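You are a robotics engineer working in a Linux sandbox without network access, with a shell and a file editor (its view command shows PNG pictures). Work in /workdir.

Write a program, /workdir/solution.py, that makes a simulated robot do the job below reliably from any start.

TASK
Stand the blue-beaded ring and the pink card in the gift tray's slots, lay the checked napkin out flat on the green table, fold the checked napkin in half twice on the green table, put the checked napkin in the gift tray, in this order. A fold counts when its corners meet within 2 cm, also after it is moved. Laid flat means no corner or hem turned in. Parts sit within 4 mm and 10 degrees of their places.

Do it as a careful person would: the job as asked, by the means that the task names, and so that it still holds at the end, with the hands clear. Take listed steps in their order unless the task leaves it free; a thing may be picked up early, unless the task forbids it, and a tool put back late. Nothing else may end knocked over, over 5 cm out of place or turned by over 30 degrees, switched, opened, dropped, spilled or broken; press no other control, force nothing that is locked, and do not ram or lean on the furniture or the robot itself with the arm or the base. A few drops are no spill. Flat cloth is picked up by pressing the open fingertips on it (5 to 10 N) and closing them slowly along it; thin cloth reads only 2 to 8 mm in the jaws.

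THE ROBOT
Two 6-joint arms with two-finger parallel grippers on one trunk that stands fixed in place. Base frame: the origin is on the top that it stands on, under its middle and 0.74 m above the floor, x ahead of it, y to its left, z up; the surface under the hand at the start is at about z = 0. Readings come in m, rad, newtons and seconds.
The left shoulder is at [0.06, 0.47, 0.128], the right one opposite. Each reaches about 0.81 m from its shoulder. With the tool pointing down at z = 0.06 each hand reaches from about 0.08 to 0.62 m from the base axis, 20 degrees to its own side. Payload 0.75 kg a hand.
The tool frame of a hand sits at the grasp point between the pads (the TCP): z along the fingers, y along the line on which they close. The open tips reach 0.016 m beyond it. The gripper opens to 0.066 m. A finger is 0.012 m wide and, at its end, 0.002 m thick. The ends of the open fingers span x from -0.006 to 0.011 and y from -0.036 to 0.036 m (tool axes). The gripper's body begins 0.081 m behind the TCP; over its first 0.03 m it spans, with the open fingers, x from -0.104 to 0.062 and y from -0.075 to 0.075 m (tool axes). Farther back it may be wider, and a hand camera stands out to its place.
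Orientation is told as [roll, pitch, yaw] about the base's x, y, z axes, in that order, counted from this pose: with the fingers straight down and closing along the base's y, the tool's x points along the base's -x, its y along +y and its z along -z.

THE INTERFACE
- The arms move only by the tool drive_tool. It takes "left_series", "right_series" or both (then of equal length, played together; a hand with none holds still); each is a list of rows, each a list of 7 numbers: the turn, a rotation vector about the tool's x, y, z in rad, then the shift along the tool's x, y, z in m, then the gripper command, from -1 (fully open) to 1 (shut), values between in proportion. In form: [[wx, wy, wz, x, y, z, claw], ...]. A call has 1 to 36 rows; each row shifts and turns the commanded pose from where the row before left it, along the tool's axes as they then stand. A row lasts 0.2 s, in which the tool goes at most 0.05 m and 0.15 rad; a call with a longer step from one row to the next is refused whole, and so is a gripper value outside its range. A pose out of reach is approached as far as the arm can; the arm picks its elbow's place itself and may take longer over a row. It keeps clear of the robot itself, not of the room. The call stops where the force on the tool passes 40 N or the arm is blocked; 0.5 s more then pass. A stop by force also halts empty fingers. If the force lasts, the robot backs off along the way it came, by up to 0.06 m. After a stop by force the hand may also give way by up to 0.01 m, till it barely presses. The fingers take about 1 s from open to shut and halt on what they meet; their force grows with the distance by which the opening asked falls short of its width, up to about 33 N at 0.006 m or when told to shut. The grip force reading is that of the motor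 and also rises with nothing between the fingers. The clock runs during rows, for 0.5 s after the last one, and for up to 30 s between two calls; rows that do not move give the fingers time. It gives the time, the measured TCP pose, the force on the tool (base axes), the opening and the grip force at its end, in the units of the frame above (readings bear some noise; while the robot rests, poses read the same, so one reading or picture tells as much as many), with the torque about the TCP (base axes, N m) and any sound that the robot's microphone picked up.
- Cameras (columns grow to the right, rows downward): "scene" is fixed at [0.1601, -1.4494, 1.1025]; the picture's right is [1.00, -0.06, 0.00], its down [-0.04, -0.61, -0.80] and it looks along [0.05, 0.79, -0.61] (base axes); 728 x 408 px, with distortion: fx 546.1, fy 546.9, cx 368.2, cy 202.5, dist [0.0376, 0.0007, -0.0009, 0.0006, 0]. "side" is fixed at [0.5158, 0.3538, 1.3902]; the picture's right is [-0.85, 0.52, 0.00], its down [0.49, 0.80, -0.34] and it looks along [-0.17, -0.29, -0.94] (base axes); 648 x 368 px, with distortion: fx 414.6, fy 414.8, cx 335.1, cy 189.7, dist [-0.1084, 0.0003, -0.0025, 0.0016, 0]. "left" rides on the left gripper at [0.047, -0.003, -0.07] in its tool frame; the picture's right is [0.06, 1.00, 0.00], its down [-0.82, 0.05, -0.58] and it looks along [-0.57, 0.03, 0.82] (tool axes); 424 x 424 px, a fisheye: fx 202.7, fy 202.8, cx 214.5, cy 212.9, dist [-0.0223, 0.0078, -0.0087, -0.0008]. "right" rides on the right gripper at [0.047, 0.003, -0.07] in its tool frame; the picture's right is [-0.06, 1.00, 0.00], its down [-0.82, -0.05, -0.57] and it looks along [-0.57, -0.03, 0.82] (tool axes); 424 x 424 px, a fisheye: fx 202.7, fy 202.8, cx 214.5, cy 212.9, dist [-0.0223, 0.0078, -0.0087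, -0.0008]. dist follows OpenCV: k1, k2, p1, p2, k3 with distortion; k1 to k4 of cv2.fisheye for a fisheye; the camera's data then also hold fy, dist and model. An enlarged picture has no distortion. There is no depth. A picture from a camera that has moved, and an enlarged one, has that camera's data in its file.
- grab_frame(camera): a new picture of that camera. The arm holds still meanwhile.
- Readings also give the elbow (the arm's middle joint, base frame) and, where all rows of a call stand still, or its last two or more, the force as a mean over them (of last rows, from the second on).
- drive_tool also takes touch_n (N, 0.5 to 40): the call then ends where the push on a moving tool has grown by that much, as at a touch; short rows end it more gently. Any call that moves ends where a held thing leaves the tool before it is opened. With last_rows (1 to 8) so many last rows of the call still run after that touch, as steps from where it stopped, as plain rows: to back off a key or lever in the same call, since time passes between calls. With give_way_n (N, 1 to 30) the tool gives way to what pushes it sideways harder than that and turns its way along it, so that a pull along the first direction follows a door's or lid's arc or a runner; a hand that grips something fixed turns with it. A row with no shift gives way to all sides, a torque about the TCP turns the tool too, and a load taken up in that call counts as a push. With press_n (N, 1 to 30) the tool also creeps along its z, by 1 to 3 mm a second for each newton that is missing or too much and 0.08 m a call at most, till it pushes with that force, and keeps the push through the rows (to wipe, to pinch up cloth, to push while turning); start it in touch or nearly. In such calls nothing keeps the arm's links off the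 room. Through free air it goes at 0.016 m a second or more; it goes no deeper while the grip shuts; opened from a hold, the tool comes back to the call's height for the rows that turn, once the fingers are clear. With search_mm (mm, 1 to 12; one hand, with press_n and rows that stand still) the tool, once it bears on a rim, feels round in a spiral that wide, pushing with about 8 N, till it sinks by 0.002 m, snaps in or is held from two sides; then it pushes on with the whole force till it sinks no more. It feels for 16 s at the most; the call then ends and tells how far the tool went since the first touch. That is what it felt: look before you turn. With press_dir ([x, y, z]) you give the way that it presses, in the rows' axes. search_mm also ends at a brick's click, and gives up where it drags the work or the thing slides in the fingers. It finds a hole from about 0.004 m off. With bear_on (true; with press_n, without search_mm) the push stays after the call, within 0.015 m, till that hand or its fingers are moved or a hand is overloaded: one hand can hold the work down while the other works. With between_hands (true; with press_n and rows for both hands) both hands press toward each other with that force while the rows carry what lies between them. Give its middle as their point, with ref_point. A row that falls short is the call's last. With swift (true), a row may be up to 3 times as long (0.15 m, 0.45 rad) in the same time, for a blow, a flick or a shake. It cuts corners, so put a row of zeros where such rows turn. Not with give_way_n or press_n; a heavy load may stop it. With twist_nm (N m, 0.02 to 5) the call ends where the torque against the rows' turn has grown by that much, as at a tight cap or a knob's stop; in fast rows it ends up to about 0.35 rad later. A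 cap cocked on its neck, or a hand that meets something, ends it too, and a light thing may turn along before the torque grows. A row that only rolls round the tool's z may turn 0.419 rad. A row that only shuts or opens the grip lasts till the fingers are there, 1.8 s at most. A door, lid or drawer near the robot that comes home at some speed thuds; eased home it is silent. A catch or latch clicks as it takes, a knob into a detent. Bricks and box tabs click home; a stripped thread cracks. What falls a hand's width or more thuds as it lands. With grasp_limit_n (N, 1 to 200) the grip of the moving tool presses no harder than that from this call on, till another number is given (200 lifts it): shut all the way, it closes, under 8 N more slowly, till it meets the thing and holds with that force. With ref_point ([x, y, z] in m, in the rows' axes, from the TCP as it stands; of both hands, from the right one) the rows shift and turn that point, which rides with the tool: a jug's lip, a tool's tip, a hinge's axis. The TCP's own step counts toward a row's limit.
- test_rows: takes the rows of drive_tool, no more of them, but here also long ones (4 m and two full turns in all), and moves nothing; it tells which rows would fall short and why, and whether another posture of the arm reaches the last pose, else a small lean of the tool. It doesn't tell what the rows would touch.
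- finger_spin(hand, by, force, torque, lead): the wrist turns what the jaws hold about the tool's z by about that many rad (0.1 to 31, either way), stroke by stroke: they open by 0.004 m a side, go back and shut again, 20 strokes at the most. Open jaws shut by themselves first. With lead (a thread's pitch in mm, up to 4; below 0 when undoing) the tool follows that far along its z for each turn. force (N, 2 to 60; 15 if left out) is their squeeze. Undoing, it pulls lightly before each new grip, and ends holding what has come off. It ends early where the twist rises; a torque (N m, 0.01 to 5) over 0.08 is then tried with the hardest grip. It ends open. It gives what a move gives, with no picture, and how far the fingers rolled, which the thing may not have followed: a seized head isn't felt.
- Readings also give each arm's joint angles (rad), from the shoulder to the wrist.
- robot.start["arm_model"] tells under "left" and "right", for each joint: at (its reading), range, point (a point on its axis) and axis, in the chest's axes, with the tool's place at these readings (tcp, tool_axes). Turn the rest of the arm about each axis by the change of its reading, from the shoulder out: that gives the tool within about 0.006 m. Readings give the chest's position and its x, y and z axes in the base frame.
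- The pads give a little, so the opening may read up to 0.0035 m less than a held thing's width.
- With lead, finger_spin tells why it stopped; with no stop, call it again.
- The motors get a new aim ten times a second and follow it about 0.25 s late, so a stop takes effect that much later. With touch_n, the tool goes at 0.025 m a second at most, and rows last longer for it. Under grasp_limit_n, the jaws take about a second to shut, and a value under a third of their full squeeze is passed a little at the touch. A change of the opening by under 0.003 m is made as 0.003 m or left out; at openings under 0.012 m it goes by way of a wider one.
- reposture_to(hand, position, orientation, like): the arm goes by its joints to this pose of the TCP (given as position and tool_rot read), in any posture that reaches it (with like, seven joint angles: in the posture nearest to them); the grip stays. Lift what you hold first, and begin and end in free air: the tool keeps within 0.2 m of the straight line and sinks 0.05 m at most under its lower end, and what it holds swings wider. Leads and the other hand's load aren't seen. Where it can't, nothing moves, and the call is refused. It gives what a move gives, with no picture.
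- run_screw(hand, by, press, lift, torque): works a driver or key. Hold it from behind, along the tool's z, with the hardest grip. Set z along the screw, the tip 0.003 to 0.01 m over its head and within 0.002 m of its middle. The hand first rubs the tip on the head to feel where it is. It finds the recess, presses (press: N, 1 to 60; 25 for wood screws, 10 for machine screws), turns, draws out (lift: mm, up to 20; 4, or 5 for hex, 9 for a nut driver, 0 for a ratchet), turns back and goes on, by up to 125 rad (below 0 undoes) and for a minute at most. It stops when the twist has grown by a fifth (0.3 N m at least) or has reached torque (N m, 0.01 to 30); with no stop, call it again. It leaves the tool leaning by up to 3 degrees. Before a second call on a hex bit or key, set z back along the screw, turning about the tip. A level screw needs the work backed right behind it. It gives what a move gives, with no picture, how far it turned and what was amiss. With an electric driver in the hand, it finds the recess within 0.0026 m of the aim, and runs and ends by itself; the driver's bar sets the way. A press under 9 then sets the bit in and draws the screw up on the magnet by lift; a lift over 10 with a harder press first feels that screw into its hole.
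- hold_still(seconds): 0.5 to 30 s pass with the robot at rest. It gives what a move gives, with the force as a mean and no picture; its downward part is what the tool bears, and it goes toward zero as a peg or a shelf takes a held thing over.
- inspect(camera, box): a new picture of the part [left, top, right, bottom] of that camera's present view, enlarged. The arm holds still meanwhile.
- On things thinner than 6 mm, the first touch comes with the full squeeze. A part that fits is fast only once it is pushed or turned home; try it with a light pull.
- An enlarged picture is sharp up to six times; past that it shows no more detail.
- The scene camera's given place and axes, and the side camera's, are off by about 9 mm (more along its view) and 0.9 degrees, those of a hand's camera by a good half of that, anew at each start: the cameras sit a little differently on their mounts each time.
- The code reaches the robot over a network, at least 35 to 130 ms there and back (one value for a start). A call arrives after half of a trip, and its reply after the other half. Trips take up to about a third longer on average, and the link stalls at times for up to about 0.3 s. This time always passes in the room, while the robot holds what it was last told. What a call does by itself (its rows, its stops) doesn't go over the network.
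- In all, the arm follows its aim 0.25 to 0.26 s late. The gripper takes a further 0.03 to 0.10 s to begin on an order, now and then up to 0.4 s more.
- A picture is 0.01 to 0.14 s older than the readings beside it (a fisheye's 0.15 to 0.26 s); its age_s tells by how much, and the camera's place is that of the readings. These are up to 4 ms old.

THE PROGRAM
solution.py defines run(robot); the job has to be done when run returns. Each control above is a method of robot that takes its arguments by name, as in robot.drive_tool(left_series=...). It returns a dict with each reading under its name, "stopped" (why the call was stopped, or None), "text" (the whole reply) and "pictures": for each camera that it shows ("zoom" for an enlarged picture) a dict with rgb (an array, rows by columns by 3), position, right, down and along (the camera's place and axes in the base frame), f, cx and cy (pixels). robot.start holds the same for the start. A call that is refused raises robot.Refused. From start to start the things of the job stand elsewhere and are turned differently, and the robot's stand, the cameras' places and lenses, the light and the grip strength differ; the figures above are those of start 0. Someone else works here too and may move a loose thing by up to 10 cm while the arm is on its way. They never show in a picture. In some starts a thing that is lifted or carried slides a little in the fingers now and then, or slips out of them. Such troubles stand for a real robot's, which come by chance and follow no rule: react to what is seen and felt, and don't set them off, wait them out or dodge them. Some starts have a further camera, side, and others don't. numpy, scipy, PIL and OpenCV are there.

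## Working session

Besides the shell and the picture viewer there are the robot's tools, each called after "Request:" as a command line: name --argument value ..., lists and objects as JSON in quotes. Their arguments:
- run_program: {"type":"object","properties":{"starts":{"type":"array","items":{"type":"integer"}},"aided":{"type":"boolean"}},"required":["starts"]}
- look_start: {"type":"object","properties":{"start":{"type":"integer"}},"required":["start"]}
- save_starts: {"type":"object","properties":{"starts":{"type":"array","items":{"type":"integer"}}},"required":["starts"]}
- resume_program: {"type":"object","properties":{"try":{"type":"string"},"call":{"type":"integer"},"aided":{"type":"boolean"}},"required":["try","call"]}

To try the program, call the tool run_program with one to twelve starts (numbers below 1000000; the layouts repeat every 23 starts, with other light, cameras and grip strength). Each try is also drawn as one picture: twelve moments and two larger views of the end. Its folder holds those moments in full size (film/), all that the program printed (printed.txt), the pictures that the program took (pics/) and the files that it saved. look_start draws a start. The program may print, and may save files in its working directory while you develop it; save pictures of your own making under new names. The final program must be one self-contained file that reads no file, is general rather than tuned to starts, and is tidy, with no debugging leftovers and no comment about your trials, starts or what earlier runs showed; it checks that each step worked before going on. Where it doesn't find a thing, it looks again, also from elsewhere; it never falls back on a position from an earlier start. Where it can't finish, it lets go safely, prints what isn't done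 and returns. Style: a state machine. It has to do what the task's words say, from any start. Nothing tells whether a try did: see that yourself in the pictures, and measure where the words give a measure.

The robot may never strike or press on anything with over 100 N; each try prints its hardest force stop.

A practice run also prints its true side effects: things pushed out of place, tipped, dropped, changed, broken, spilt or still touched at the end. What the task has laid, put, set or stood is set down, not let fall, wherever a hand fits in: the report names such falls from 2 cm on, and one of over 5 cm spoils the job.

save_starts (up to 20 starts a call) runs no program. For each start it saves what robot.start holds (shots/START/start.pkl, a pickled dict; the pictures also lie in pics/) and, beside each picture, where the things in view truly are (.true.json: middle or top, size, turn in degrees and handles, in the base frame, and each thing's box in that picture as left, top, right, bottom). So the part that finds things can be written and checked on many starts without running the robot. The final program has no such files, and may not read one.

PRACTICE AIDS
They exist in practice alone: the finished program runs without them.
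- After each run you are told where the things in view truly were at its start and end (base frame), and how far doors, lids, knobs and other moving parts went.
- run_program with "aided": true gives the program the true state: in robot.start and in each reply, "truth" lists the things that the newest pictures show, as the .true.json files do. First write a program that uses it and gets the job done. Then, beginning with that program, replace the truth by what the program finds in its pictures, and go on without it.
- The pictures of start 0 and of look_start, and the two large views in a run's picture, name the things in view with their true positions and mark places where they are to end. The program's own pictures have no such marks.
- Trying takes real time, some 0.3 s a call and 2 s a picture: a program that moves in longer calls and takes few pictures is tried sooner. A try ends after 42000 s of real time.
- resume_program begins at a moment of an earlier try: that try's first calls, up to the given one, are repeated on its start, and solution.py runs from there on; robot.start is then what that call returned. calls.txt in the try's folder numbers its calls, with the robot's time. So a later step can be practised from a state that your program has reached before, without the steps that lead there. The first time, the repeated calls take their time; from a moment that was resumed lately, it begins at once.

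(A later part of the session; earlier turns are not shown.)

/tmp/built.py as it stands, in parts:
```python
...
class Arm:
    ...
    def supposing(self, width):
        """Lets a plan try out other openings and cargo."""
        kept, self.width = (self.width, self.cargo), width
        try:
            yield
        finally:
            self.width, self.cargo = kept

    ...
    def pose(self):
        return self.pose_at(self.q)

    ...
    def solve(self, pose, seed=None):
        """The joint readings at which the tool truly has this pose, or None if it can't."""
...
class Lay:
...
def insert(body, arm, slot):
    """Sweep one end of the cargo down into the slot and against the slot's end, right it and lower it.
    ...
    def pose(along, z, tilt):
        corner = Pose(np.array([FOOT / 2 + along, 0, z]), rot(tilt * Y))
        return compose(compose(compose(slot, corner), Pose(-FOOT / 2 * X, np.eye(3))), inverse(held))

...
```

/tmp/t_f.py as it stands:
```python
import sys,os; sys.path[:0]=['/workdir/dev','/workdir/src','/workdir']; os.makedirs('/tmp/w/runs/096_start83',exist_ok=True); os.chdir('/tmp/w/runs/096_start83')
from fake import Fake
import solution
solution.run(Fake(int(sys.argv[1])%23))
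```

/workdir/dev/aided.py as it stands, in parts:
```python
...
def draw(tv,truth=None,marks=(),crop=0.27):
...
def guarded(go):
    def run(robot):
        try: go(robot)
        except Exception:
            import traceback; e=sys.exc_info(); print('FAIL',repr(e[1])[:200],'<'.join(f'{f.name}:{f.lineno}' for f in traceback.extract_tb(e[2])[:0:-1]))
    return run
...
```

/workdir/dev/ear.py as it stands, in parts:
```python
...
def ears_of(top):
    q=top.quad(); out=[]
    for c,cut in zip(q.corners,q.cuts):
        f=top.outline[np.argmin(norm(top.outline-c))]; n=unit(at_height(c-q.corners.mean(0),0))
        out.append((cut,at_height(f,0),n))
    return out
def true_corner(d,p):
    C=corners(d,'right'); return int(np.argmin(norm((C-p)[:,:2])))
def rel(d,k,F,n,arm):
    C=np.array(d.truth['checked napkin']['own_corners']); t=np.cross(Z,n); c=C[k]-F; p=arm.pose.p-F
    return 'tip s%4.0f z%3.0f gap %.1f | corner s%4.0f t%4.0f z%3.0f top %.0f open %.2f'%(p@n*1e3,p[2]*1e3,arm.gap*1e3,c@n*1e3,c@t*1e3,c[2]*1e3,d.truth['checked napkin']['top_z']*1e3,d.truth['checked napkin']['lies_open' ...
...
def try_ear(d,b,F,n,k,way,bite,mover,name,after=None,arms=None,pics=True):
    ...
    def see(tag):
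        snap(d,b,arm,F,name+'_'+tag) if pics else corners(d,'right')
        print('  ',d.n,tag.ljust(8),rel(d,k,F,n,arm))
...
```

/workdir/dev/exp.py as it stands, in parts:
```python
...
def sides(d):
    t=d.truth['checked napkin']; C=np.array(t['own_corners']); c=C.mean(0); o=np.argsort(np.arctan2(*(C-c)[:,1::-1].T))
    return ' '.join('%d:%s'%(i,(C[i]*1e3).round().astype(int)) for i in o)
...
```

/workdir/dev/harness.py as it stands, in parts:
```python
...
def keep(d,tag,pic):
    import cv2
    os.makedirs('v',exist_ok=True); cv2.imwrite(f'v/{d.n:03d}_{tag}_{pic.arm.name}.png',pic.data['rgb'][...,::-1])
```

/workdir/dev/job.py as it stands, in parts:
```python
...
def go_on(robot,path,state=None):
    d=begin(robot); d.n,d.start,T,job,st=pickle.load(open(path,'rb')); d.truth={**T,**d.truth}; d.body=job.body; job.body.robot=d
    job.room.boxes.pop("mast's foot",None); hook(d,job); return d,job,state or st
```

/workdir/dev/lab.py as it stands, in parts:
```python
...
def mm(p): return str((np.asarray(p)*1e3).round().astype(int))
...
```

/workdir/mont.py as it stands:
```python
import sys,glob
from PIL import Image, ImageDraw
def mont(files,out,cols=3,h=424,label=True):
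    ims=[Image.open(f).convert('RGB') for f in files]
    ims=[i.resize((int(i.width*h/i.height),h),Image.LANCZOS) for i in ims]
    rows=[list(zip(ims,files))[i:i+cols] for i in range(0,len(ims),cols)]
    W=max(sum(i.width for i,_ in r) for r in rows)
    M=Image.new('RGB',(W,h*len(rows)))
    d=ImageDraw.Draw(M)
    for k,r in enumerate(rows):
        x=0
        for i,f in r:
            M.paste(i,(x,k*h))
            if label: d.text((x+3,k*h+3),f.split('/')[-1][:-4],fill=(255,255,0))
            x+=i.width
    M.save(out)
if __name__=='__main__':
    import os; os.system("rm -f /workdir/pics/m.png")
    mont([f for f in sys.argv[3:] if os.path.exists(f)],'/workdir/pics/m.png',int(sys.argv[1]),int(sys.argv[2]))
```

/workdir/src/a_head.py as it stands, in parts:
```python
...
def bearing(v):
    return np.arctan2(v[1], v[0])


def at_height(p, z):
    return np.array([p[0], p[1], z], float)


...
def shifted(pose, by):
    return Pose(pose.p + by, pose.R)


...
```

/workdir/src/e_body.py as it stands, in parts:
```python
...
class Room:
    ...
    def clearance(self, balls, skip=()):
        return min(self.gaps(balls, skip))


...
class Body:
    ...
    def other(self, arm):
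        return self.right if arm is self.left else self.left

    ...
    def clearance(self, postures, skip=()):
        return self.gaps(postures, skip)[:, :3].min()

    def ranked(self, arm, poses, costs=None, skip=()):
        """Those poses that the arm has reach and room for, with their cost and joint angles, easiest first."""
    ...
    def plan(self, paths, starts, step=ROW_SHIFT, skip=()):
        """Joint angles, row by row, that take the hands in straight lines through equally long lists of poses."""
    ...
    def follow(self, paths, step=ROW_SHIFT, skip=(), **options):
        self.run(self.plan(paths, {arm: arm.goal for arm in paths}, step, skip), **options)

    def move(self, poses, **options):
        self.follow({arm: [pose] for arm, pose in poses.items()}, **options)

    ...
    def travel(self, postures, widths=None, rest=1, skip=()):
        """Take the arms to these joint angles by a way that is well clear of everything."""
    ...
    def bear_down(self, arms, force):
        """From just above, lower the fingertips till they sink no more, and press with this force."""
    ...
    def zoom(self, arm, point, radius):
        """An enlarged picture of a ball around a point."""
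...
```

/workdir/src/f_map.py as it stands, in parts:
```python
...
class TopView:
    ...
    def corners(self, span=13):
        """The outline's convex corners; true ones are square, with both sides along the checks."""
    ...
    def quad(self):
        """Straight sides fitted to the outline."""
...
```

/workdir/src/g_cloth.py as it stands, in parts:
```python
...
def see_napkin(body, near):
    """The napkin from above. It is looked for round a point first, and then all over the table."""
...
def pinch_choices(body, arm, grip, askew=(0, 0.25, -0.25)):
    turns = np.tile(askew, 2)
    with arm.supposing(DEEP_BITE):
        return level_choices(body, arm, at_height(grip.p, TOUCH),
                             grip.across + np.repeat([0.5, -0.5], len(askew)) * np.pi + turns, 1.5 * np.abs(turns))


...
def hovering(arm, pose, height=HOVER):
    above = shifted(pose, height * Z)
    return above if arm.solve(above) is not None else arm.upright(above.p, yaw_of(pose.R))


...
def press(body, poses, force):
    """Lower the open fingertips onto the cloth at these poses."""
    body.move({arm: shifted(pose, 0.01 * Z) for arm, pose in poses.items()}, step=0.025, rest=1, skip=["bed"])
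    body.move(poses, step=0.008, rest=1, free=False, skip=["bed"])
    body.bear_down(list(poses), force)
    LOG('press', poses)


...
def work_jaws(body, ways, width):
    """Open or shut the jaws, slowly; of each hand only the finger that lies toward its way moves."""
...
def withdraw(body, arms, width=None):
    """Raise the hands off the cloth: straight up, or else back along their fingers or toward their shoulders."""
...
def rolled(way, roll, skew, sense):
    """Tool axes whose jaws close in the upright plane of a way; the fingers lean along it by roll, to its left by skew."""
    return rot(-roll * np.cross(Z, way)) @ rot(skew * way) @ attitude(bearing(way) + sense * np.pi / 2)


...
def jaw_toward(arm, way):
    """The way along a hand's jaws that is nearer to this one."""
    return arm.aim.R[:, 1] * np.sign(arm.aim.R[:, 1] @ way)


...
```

Request:
resume_program --try "095_start83" --call 132 --aided true

```text
start 83: the program ran to its end; ended at 320 s after 27 calls; force stops 0; side effects: none; picture: runs/096_start83/film.png
truly, at the start (base frame, m): blue-beaded ring middle [0.122, 0.279, 0.038], turned -109.0 degrees; pink card middle [0.303, 0.461, 0.038], turned -98.0 degrees; checked napkin middle [0.378, 0.292, 0.024], its own corners [[0.292, 0.347, 0.001], [0.303, 0.234, 0.001], [0.319, 0.251, 0.008], [0.514, 0.358, 0.006]], 21% lying open; green table top [0.33, 0.005, 0.0], turned -90.0 degrees; gift tray top [0.305, -0.33, 0.005], turned -90.0 degrees; ring block middle [0.21, 0.275, 0.015], turned -90.0 degrees; card stand middle [0.305, 0.461, 0.013], turned -98.0 degrees; gift tray middle [0.33, -0.33, 0.016], turned -90.0 degrees
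truly, at the end (base frame, m): blue-beaded ring middle [0.122, 0.279, 0.038], turned -109.0 degrees; pink card middle [0.303, 0.461, 0.038], turned -98.0 degrees; checked napkin middle [0.307, 0.045, 0.003], its own corners [[0.468, 0.217, 0.003], [0.18, 0.159, 0.001], [0.165, -0.125, 0.001], [0.458, -0.106, 0.021]], 86% lying open; green table top [0.33, 0.005, 0.0], turned -90.0 degrees; gift tray top [0.305, -0.33, 0.005], turned -90.0 degrees; ring block middle [0.21, 0.275, 0.015], turned -90.0 degrees; card stand middle [0.305, 0.461, 0.013], turned -98.0 degrees; gift tray middle [0.33, -0.33, 0.016], turned -90.0 degrees
```

```bash
cd /workdir; cat runs/096_start83/out.txt; python mont.py 4 380 runs/096_start83/v/*.png
```

```text
[(np.float64(0.031), '[204 140   0]'), (np.float64(0.008), '[ 201 -145    0]'), (np.float64(0.023), '[ 518 -141    0]'), (np.float64(0.004), '[527 167   0]')]
== A left skew 0.00 F [204 140   0] n [-0.76  0.65  0.  ]
   135 before   tip s -28 z 67 gap 40.0 | corner s -28 t   3 z  1 top 22 open 0.88
   140 press    tip s -26 z  4 gap 40.0 | corner s -27 t   3 z  1 top 22 open 0.88
   142 shut     tip s  -7 z  5 gap 2.1 | corner s -10 t   2 z  0 top 28 open 0.87
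   144 w0       tip s  -4 z 38 gap 1.9 | corner s -13 t   1 z 13 top 45 open 0.88
   146 w1       tip s  -6 z 46 gap 2.1 | corner s  -9 t   5 z 22 top 55 open 0.87
   148 w2       tip s -13 z 28 gap 2.1 | corner s -14 t   4 z  4 top 39 open 0.87
   150 w3       tip s -26 z 17 gap 2.1 | corner s -25 t   3 z  1 top 30 open 0.86
   152 w4       tip s -41 z 11 gap 2.1 | corner s -26 t   1 z  1 top 30 open 0.85
   154 w5       tip s -45 z  6 gap 1.9 | corner s -13 t   3 z  1 top 28 open 0.85
   157 open     tip s -19 z  5 gap 49.9 | corner s  35 t   2 z  2 top 29 open 0.86
   159 end      tip s -18 z 87 gap 50.1 | corner s  31 t   1 z  1 top 29 open 0.86
```

View /workdir/pics/m.png

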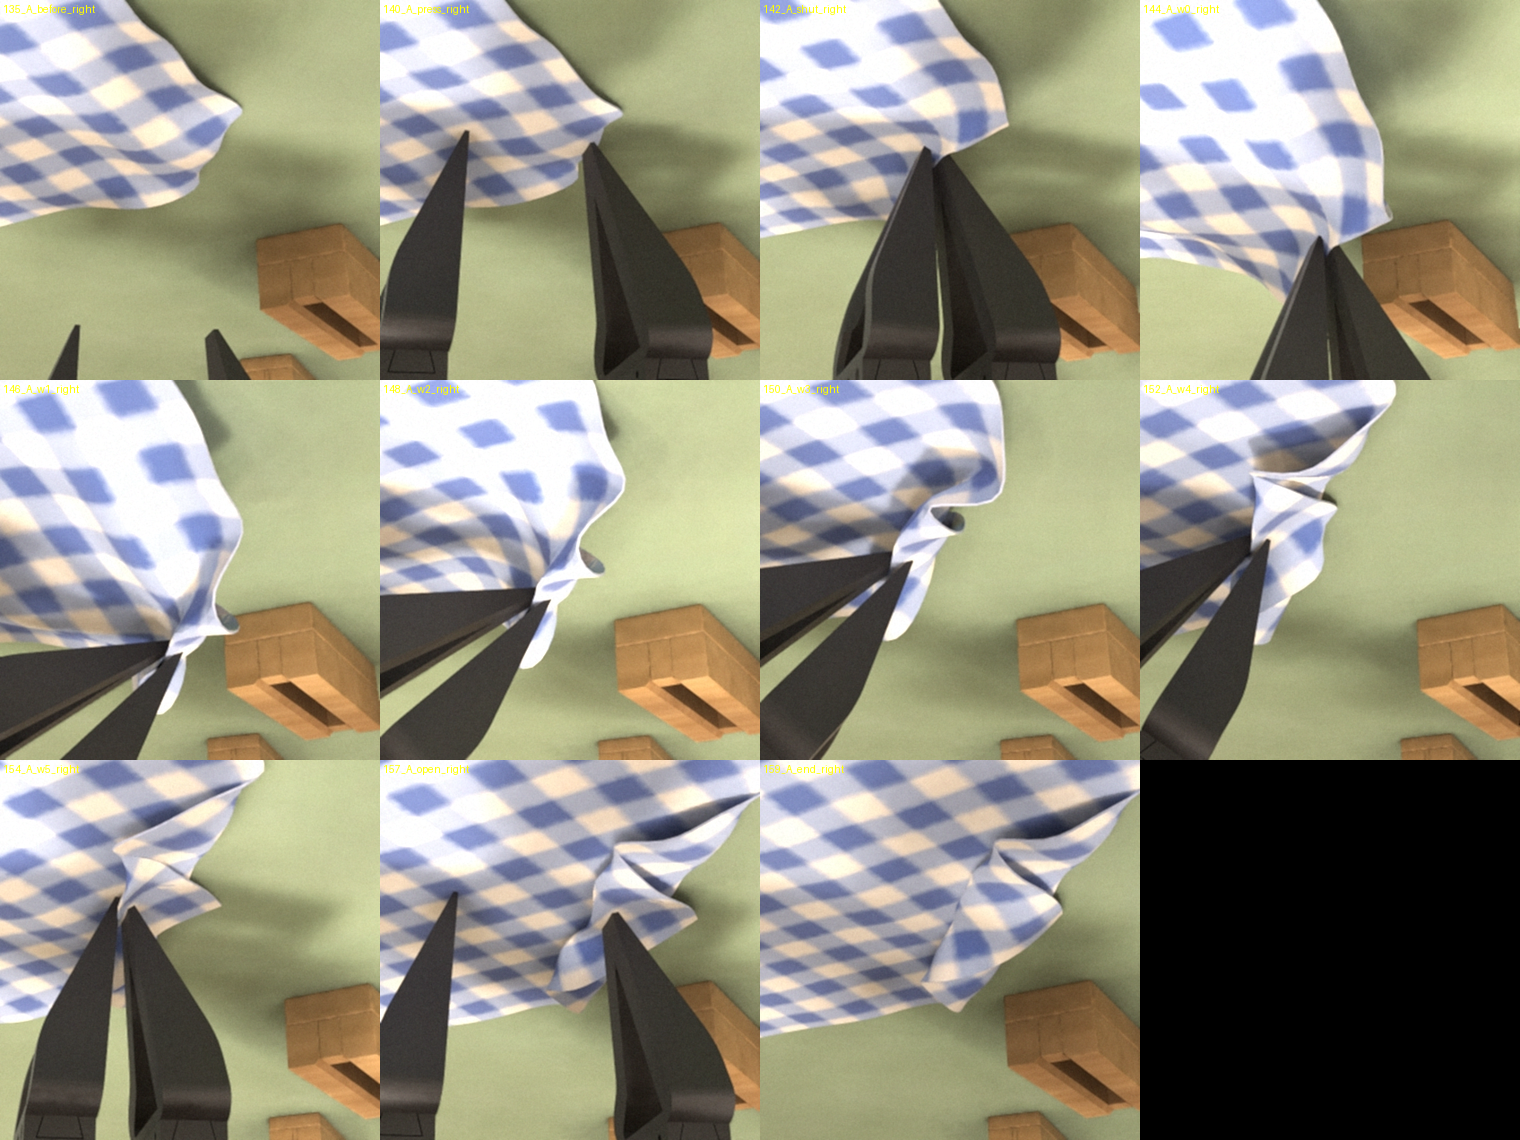

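```bash
cd /workdir; cat >> dev/ear.py <<'EOF'
def view(d,job,tag):
    top=job.top=see_napkin(job.body,job.napkin); job.napkin=top.middle; C,s=ntr(d); q=top.quad()
    print(' ',d.n,'t%.0f'%d.t,tag,'sides',mm(q.sides),'cuts',mm(q.cuts),'dev %.0f'%(q.strays*1e3),s,sides(d))
    cv2.imwrite(f'v/{d.n:03d}_{tag}_top.png',draw(top,C)); return top
def pull_out(b,n,by,tilt=0.3,width=OPEN):
    def after(arm,see):
        b.bear_down([arm],4); j=jaw_toward(arm,n); work_jaws(b,{arm:j},width); see('open')
        tip=arm.aim.p+width/2*j; R=rot(tilt*np.cross(Z,n)); P=Pose(tip+R@(arm.aim.p-tip),R@arm.aim.R)
        b.follow({arm:[P,shifted(P,by*n)]},step=0.01,free=False,skip=['bed','arms']); see('pull')
    return after
EOF
cat > solution.py <<'EOF'
import sys; sys.path.insert(0,'/workdir/dev')
from ear import *
def go(robot):
    d,job,st=go_on(robot,'/workdir/runs/095_start83/c132.pkl'); b=job.body; HOOK[0]=lambda *a:None
    if type(robot).__name__=='Fake': robot.body=b; sys.stdout=sys.__stdout__; import ear; ear.see_napkin=lambda b,p:job.top
    for i in range(3):
        E=ears_of(job.top); cut,F,n=max(E,key=lambda e:e[0]); k=true_corner(d,F)
        if cut<0.009: break
        way=[(-0.044,TOUCH,0),(-0.044,0.033,0.5),(-0.055,0.024,0.5),(-0.07,0.013,0.3),(-0.075,TOUCH+0.001,0)]
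        try_ear(d,b,F,n,k,way,0.046,1,'B%d'%i,pull_out(b,n,0.035))
        view(d,job,'B%d'%i)
run=guarded(go)
EOF
python /tmp/t_f.py 83 | cut -c1-60 | head -20
```

```text
== B0 left skew 0.00 F [204 140   0] n [-0.76  0.65  0.  ]
   135 before   tip s -21 z 65 gap 46.0 | corner s -15 t-136
   139 press    tip s -21 z  5 gap 46.0 | corner s -15 t-136
   141 shut     tip s -44 z  5 gap 3.0 | corner s -15 t-136 
   143 w0       tip s -44 z 33 gap 3.0 | corner s -15 t-136 
   145 w1       tip s -55 z 24 gap 3.0 | corner s -15 t-136 
   147 w2       tip s -70 z 13 gap 3.0 | corner s -15 t-136 
   149 w3       tip s -75 z  6 gap 3.0 | corner s -15 t-136 
   152 open     tip s -42 z  6 gap 66.0 | corner s -15 t-136
   154 pull     tip s  -5 z 16 gap 66.0 | corner s -15 t-136
   156 end      tip s  -5 z101 gap 66.0 | corner s -15 t-136
  156 t21 B0 sides [313 342 319 346] cuts [31  8 23  4] dev 
== B1 left skew 0.00 F [204 140   0] n [-0.76  0.65  0.  ]
   159 before   tip s -21 z 65 gap 46.0 | corner s -15 t-136
   163 press    tip s -21 z  5 gap 46.0 | corner s -15 t-136
   165 shut     tip s -44 z  5 gap 3.0 | corner s -15 t-136 
   167 w0       tip s -44 z 33 gap 3.0 | corner s -15 t-136 
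   169 w1       tip s -55 z 24 gap 3.0 | corner s -15 t-136 
   171 w2       tip s -70 z 13 gap 3.0 | corner s -15 t-136 
   173 w3       tip s -75 z  6 gap 3.0 | corner s -15 t-136 
```

Request:
resume_program --try "095_start83" --call 132 --aided true

```text
start 83: the program ran to its end; ended at 385 s after 87 calls; force stops 0; side effects: none; picture: runs/097_start83/film.png
truly, at the start (base frame, m): blue-beaded ring middle [0.122, 0.279, 0.038], turned -109.0 degrees; pink card middle [0.303, 0.461, 0.038], turned -98.0 degrees; checked napkin middle [0.378, 0.292, 0.024], its own corners [[0.292, 0.347, 0.001], [0.303, 0.234, 0.001], [0.319, 0.251, 0.008], [0.514, 0.358, 0.006]], 21% lying open; green table top [0.33, 0.005, 0.0], turned -90.0 degrees; gift tray top [0.305, -0.33, 0.005], turned -90.0 degrees; ring block middle [0.21, 0.275, 0.015], turned -90.0 degrees; card stand middle [0.305, 0.461, 0.013], turned -98.0 degrees; gift tray middle [0.33, -0.33, 0.016], turned -90.0 degrees
truly, at the end (base frame, m): blue-beaded ring middle [0.122, 0.279, 0.038], turned -109.0 degrees; pink card middle [0.303, 0.461, 0.038], turned -98.0 degrees; checked napkin middle [0.303, 0.095, 0.003], its own corners [[0.455, 0.285, 0.001], [0.242, 0.142, 0.012], [0.139, -0.079, 0.001], [0.469, -0.051, 0.018]], 86% lying open; green table top [0.33, 0.005, 0.0], turned -90.0 degrees; gift tray top [0.305, -0.33, 0.005], turned -90.0 degrees; ring block middle [0.21, 0.275, 0.015], turned -90.0 degrees; card stand middle [0.305, 0.461, 0.013], turned -98.0 degrees; gift tray middle [0.33, -0.33, 0.016], turned -90.0 degrees
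```

```bash
cd /workdir; cat runs/097_start83/out.txt; python mont.py 6 260 runs/097_start83/v/*.png
```

```text
== B0 left skew 0.00 F [204 140   0] n [-0.76  0.65  0.  ]
   135 before   tip s -22 z 67 gap 46.0 | corner s -28 t   3 z  1 top 22 open 0.88
   140 press    tip s -20 z  4 gap 45.7 | corner s -28 t   3 z  1 top 22 open 0.88
   142 shut     tip s -41 z  4 gap 1.9 | corner s -43 t   2 z  1 top 21 open 0.85
   144 w0       tip s -43 z 34 gap 1.9 | corner s -46 t   5 z 32 top 48 open 0.84
   146 w1       tip s -54 z 24 gap 1.9 | corner s -57 t   4 z 22 top 38 open 0.84
   148 w2       tip s -68 z 12 gap 1.9 | corner s -71 t   5 z 10 top 25 open 0.83
   150 w3       tip s -74 z  5 gap 1.9 | corner s -76 t   4 z  3 top 21 open 0.83
   154 open     tip s -42 z  4 gap 65.7 | corner s -19 t   3 z 11 top 30 open 0.85
   156 pull     tip s  -5 z 15 gap 65.5 | corner s  17 t   5 z 11 top 29 open 0.87
   158 end      tip s  -3 z 96 gap 65.8 | corner s  18 t   4 z 10 top 29 open 0.87
  161 t322 B0 sides [301 357 345 311] cuts [39 22 15 14] dev 45 open 0.87 top 29 2:[ 164 -123    1] 3:[ 456 -102   21] 0:[463 221   3] 1:[188 148  10]
== B1 left skew 0.00 F [184 176   0] n [-0.73  0.68  0.  ]
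   164 before   tip s -22 z 68 gap 45.9 | corner s -22 t  18 z 10 top 29 open 0.87
   169 press    tip s -22 z  4 gap 45.7 | corner s -22 t  18 z 10 top 29 open 0.87
   171 shut     tip s -41 z  4 gap 2.2 | corner s -44 t  19 z 17 top 30 open 0.82
   173 w0       tip s -44 z 33 gap 2.2 | corner s -54 t  20 z 44 top 53 open 0.81
   175 w1       tip s -54 z 23 gap 2.2 | corner s -65 t  20 z 35 top 44 open 0.80
   177 w2       tip s -70 z 13 gap 2.2 | corner s -77 t  20 z 25 top 33 open 0.78
   179 w3       tip s -75 z  5 gap 2.2 | corner s -77 t  20 z 18 top 30 open 0.77
   183 open     tip s -41 z  4 gap 65.5 | corner s -70 t  20 z 13 top 29 open 0.81
   185 pull     tip s  -3 z 14 gap 65.5 | corner s -65 t  19 z 13 top 29 open 0.82
   187 end      tip s  -4 z 98 gap 65.5 | corner s -65 t  19 z 12 top 29 open 0.82
  190 t354 B1 sides [207 328 402 388] cuts [17  7 15 61] dev 43 open 0.82 top 29 2:[ 141 -100    1] 3:[441 -77  19] 0:[436 246   3] 1:[219 118  12]
== B2 left skew 0.00 F [432 252   0] n [0.52 0.85 0.  ]
   193 before   tip s -22 z 65 gap 45.6 | corner s  -3 t  -6 z  3 top 29 open 0.82
   198 press    tip s -21 z  3 gap 45.4 | corner s   0 t  -2 z  0 top 29 open 0.82
   200 shut     tip s -41 z  4 gap 0.0 | corner s -30 t  -5 z  1 top 25 open 0.80
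   202 w0       tip s -44 z 34 gap 0.0 | corner s   3 t  -4 z  2 top 25 open 0.82
   204 w1       tip s -55 z 25 gap 0.0 | corner s   3 t  -4 z  2 top 25 open 0.82
   206 w2       tip s -70 z 11 gap 0.0 | corner s   3 t  -4 z  2 top 25 open 0.82
   208 w3       tip s -74 z  4 gap 0.0 | corner s   3 t  -4 z  2 top 25 open 0.82
   212 open     tip s -42 z  4 gap 65.5 | corner s  14 t  -4 z  1 top 25 open 0.82
   214 pull     tip s  -6 z 14 gap 65.3 | corner s  44 t  -2 z  1 top 24 open 0.86
   216 end      tip s  -4 z 97 gap 65.5 | corner s  40 t  -2 z  1 top 24 open 0.86
  219 t385 B2 sides [222 340 401 393] cuts [13  7  6 52] dev 29 open 0.86 top 24 2:[139 -79   1] 3:[469 -51  18] 0:[455 285   1] 1:[242 142  12]
```

View /workdir/pics/m.png

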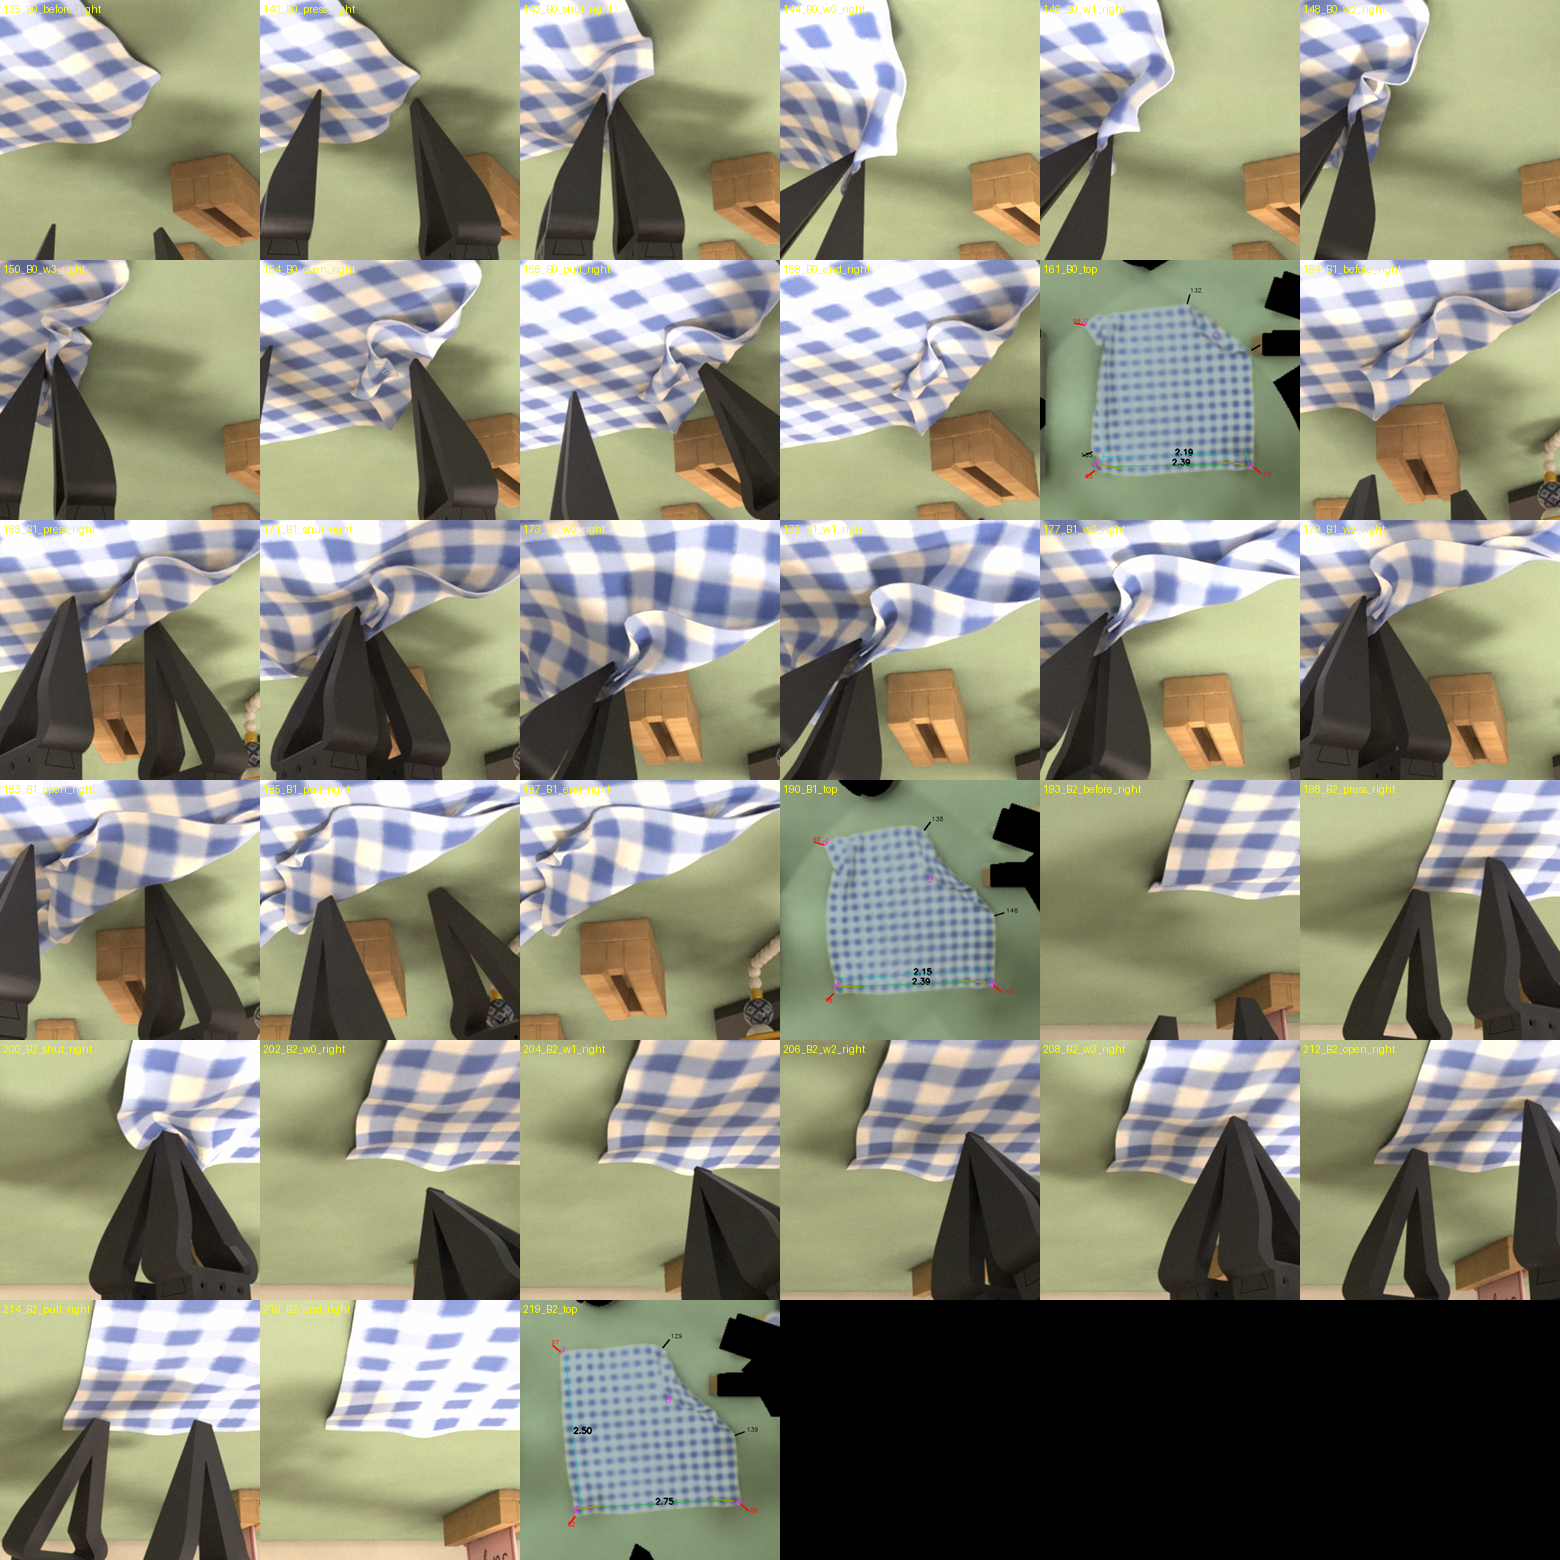

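```bash
cd /workdir; cat >> dev/ear.py <<'EOF'
def plan_pinned(b,F,n,way,middle):
    opts=[]
    for arm in b.arms:
        o=b.other(arm)
        pins=[c for dist in(0.2,0.25) for c in pinch_choices(b,o,Grip(F-dist*n,bearing(n)+np.pi/2),(0,0.5,-0.5))[:8]]
        for sense in(1,-1):
            for skew in np.arange(-0.75,0.76,0.25):
                P=[Pose(F+s*n+z*Z,rolled(n,r,skew,sense)) for s,z,r in way]
                with arm.supposing(0.04): c=b.ranked(arm,P[:1],skip=['bed'])
                if not c: continue
                for pin in sorted(pins,key=lambda c:c.cost)[:16]:
                    opts.append((c[0].cost+abs(skew)+pin.cost,arm,P,skew,c[0].q,pin))
    for cost,arm,P,skew,q,pin in sorted(opts,key=lambda o:o[0]):
        o=b.other(arm)
        if b.clearance({arm:q,o:pin.q},['bed'])<0.004: continue
        try:
            with arm.supposing(0.02): b.plan({arm:P[1:],o:[pin.pose]*(len(P)-1)},{arm:q,o:pin.q},skip=['bed'])
            return arm,P,skew,pin.pose
        except NoWay: continue
    return None,None,None,None
def try_pinned(d,b,F,n,k,inset,bite,lift,name,reach=0.045,spread=0.025,pics=True,force=4):
    s0=-inset-bite
    way=[(s0,TOUCH,0)]+[(s0+s,z,r) for s,z,r in lift]+[(reach,TOUCH,0)]
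    arm,P,skew,pin=plan_pinned(b,F,n,way,None)
    if arm is None: print(name,'NO WAY'); return
    o=b.other(arm); print('==',name,arm.name,'skew %.2f'%skew,'F',mm(F),'n',n.round(2),'pin',mm(pin.p))
    start=shifted(P[0],bite/2*n)
    b.travel({arm:arm.solve(hovering(arm,start,0.06)),o:o.solve(hovering(o,pin,0.06))},widths={arm:bite,o:0.04})
    def see(tag):
        keep(d,name+'_'+tag,b.zoom(arm,at_height(arm.pose.p+0.01*n,arm.pose.p[2]/2),0.07)) if pics else corners(d,'right')
        print('  ',d.n,tag.ljust(8),rel(d,k,F,n,arm))
    press(b,{arm:start,o:pin},4); see('press')
    work_jaws(b,{arm:n},0.0); see('shut'); arm.push=np.zeros(3)
    for i,p in enumerate(P[1:-1]):
        b.move({arm:p},step=0.008,rest=1,free=False,skip=['bed','arms'])
        if i in(0,len(P)-3): see('w%d'%i)
    b.bear_down([arm],force); work_jaws(b,{arm:n},spread); see('open')
    b.move({arm:shifted(arm.aim,((P[-1].p-arm.aim.p)@n)*n)},step=0.012,free=False,skip=['bed','arms']); print('   force',arm.force.round(),o.force.round())
    withdraw(b,b.arms); see('end')
EOF
cat > solution.py <<'EOF'
import sys; sys.path.insert(0,'/workdir/dev')
from ear import *
def go(robot):
    d,job,st=go_on(robot,'/workdir/runs/095_start83/c132.pkl'); b=job.body; HOOK[0]=lambda *a:None
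    if type(robot).__name__=='Fake': robot.body=b; sys.stdout=sys.__stdout__; import ear; ear.see_napkin=lambda b,p:job.top
    for i in range(2):
        E=ears_of(job.top); cut,F,n=max(E,key=lambda e:e[0]); k=true_corner(d,F)
        if cut<0.009: break
        try_pinned(d,b,F,n,k,0.011,0.036,[(0,0.035,0.6),(-0.01,0.025,0.6),(-0.025,0.014,0.4),(-0.035,TOUCH+0.001,0)],'C%d'%i,reach=cut+0.015)
        view(d,job,'C%d'%i)
run=guarded(go)
EOF
time python /tmp/t_f.py 83 | cut -c1-100 | head -9
```

```text
== C0 left skew -0.25 F [204 140   0] n [-0.76  0.65  0.  ] pin [395 -22   5]
   138 press    tip s -29 z  5 gap 36.0 | corner s -15 t-136 z  1 top 81 open 0.21
   140 shut     tip s -47 z  5 gap 3.0 | corner s -15 t-136 z  1 top 81 open 0.21
   142 w0       tip s -47 z 35 gap 3.0 | corner s -15 t-136 z  1 top 81 open 0.21
   146 w3       tip s -82 z  6 gap 3.0 | corner s -15 t-136 z  1 top 81 open 0.21
   149 open     tip s -69 z  6 gap 25.0 | corner s -15 t-136 z  1 top 81 open 0.21
   force [0 0 0] [0 0 0]
   152 end      tip s  46 z 91 gap 25.0 | corner s -15 t-136 z  1 top 81 open 0.21
  152 t21 C0 sides [313 342 319 346] cuts [31  8 23  4] dev 5 open 0.21 top 81 1:[303 234   1] 2:[31
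real	0m3.050s
user	0m3.022s
sys	0m0.119s
```

Request:
resume_program --try "095_start83" --call 132 --aided true

```text
start 83: the program ran to its end; ended at 354 s after 47 calls; force stops 0; side effects: none; picture: runs/098_start83/film.png
truly, at the start (base frame, m): blue-beaded ring middle [0.122, 0.279, 0.038], turned -109.0 degrees; pink card middle [0.303, 0.461, 0.038], turned -98.0 degrees; checked napkin middle [0.378, 0.292, 0.024], its own corners [[0.292, 0.347, 0.001], [0.303, 0.234, 0.001], [0.319, 0.251, 0.008], [0.514, 0.358, 0.006]], 21% lying open; green table top [0.33, 0.005, 0.0], turned -90.0 degrees; gift tray top [0.305, -0.33, 0.005], turned -90.0 degrees; ring block middle [0.21, 0.275, 0.015], turned -90.0 degrees; card stand middle [0.305, 0.461, 0.013], turned -98.0 degrees; gift tray middle [0.33, -0.33, 0.016], turned -90.0 degrees
truly, at the end (base frame, m): blue-beaded ring middle [0.122, 0.279, 0.038], turned -109.0 degrees; pink card middle [0.303, 0.461, 0.038], turned -98.0 degrees; checked napkin middle [0.365, -0.012, 0.003], its own corners [[0.528, 0.138, 0.004], [0.187, 0.152, 0.001], [0.23, -0.15, 0.001], [0.538, -0.163, 0.001]], 81% lying open; green table top [0.33, 0.005, 0.0], turned -90.0 degrees; gift tray top [0.305, -0.33, 0.005], turned -90.0 degrees; ring block middle [0.21, 0.275, 0.015], turned -90.0 degrees; gift tray middle [0.33, -0.33, 0.016], turned -90.0 degrees; card stand middle [0.305, 0.461, 0.013], turned -98.0 degrees
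```

```bash
cd /workdir; cat runs/098_start83/out.txt; python mont.py 5 310 runs/098_start83/v/*.png
```

```text
== C0 left skew -0.25 F [204 140   0] n [-0.76  0.65  0.  ] pin [395 -22   5]
   138 press    tip s -30 z  5 gap 36.2 | corner s -27 t   3 z  1 top 22 open 0.88
   140 shut     tip s -45 z  5 gap 1.6 | corner s -49 t   0 z  0 top 29 open 0.84
   142 w0       tip s -47 z 36 gap 1.8 | corner s -37 t   1 z 13 top 53 open 0.83
   146 w3       tip s -81 z  6 gap 1.6 | corner s -52 t  10 z  5 top 24 open 0.80
   149 open     tip s -71 z  6 gap 24.8 | corner s -31 t   4 z  1 top 25 open 0.83
   force [ 3. -9. -1.] [ 1.  1. 10.]
   152 end      tip s  47 z 88 gap 24.9 | corner s  26 t  -3 z  1 top 27 open 0.82
  155 t319 C0 sides [288 339 323 322] cuts [ 1  1 24  2] dev 14 open 0.82 top 27 2:[ 215 -148    1] 3:[ 509 -148    6] 0:[504 172   5] 1:[186 159   1]
== C1 right skew 0.00 F [ 520 -140    0] n [ 0.75 -0.66  0.  ] pin [333  27   5]
   162 press    tip s -28 z  5 gap 35.8 | corner s  -5 t -13 z  0 top 27 open 0.82
   164 shut     tip s -44 z  5 gap 2.1 | corner s -26 t -11 z  1 top 27 open 0.81
   166 w0       tip s -50 z 35 gap 2.1 | corner s -44 t -14 z 11 top 49 open 0.81
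   170 w3       tip s -79 z  6 gap 2.1 | corner s -61 t -16 z  3 top 27 open 0.79
   173 open     tip s -73 z  6 gap 25.2 | corner s -47 t -19 z  3 top 27 open 0.80
   force [-14.  -8.   3.] [ 1. -4.  9.]
   176 end      tip s  38 z 86 gap 25.3 | corner s  29 t  -5 z  1 top 24 open 0.81
  179 t354 C1 sides [318 306 342 297] cuts [3 3 3 4] dev 12 open 0.81 top 24 2:[ 230 -150    1] 3:[ 538 -163    1] 0:[528 138   4] 1:[187 152   1]
```

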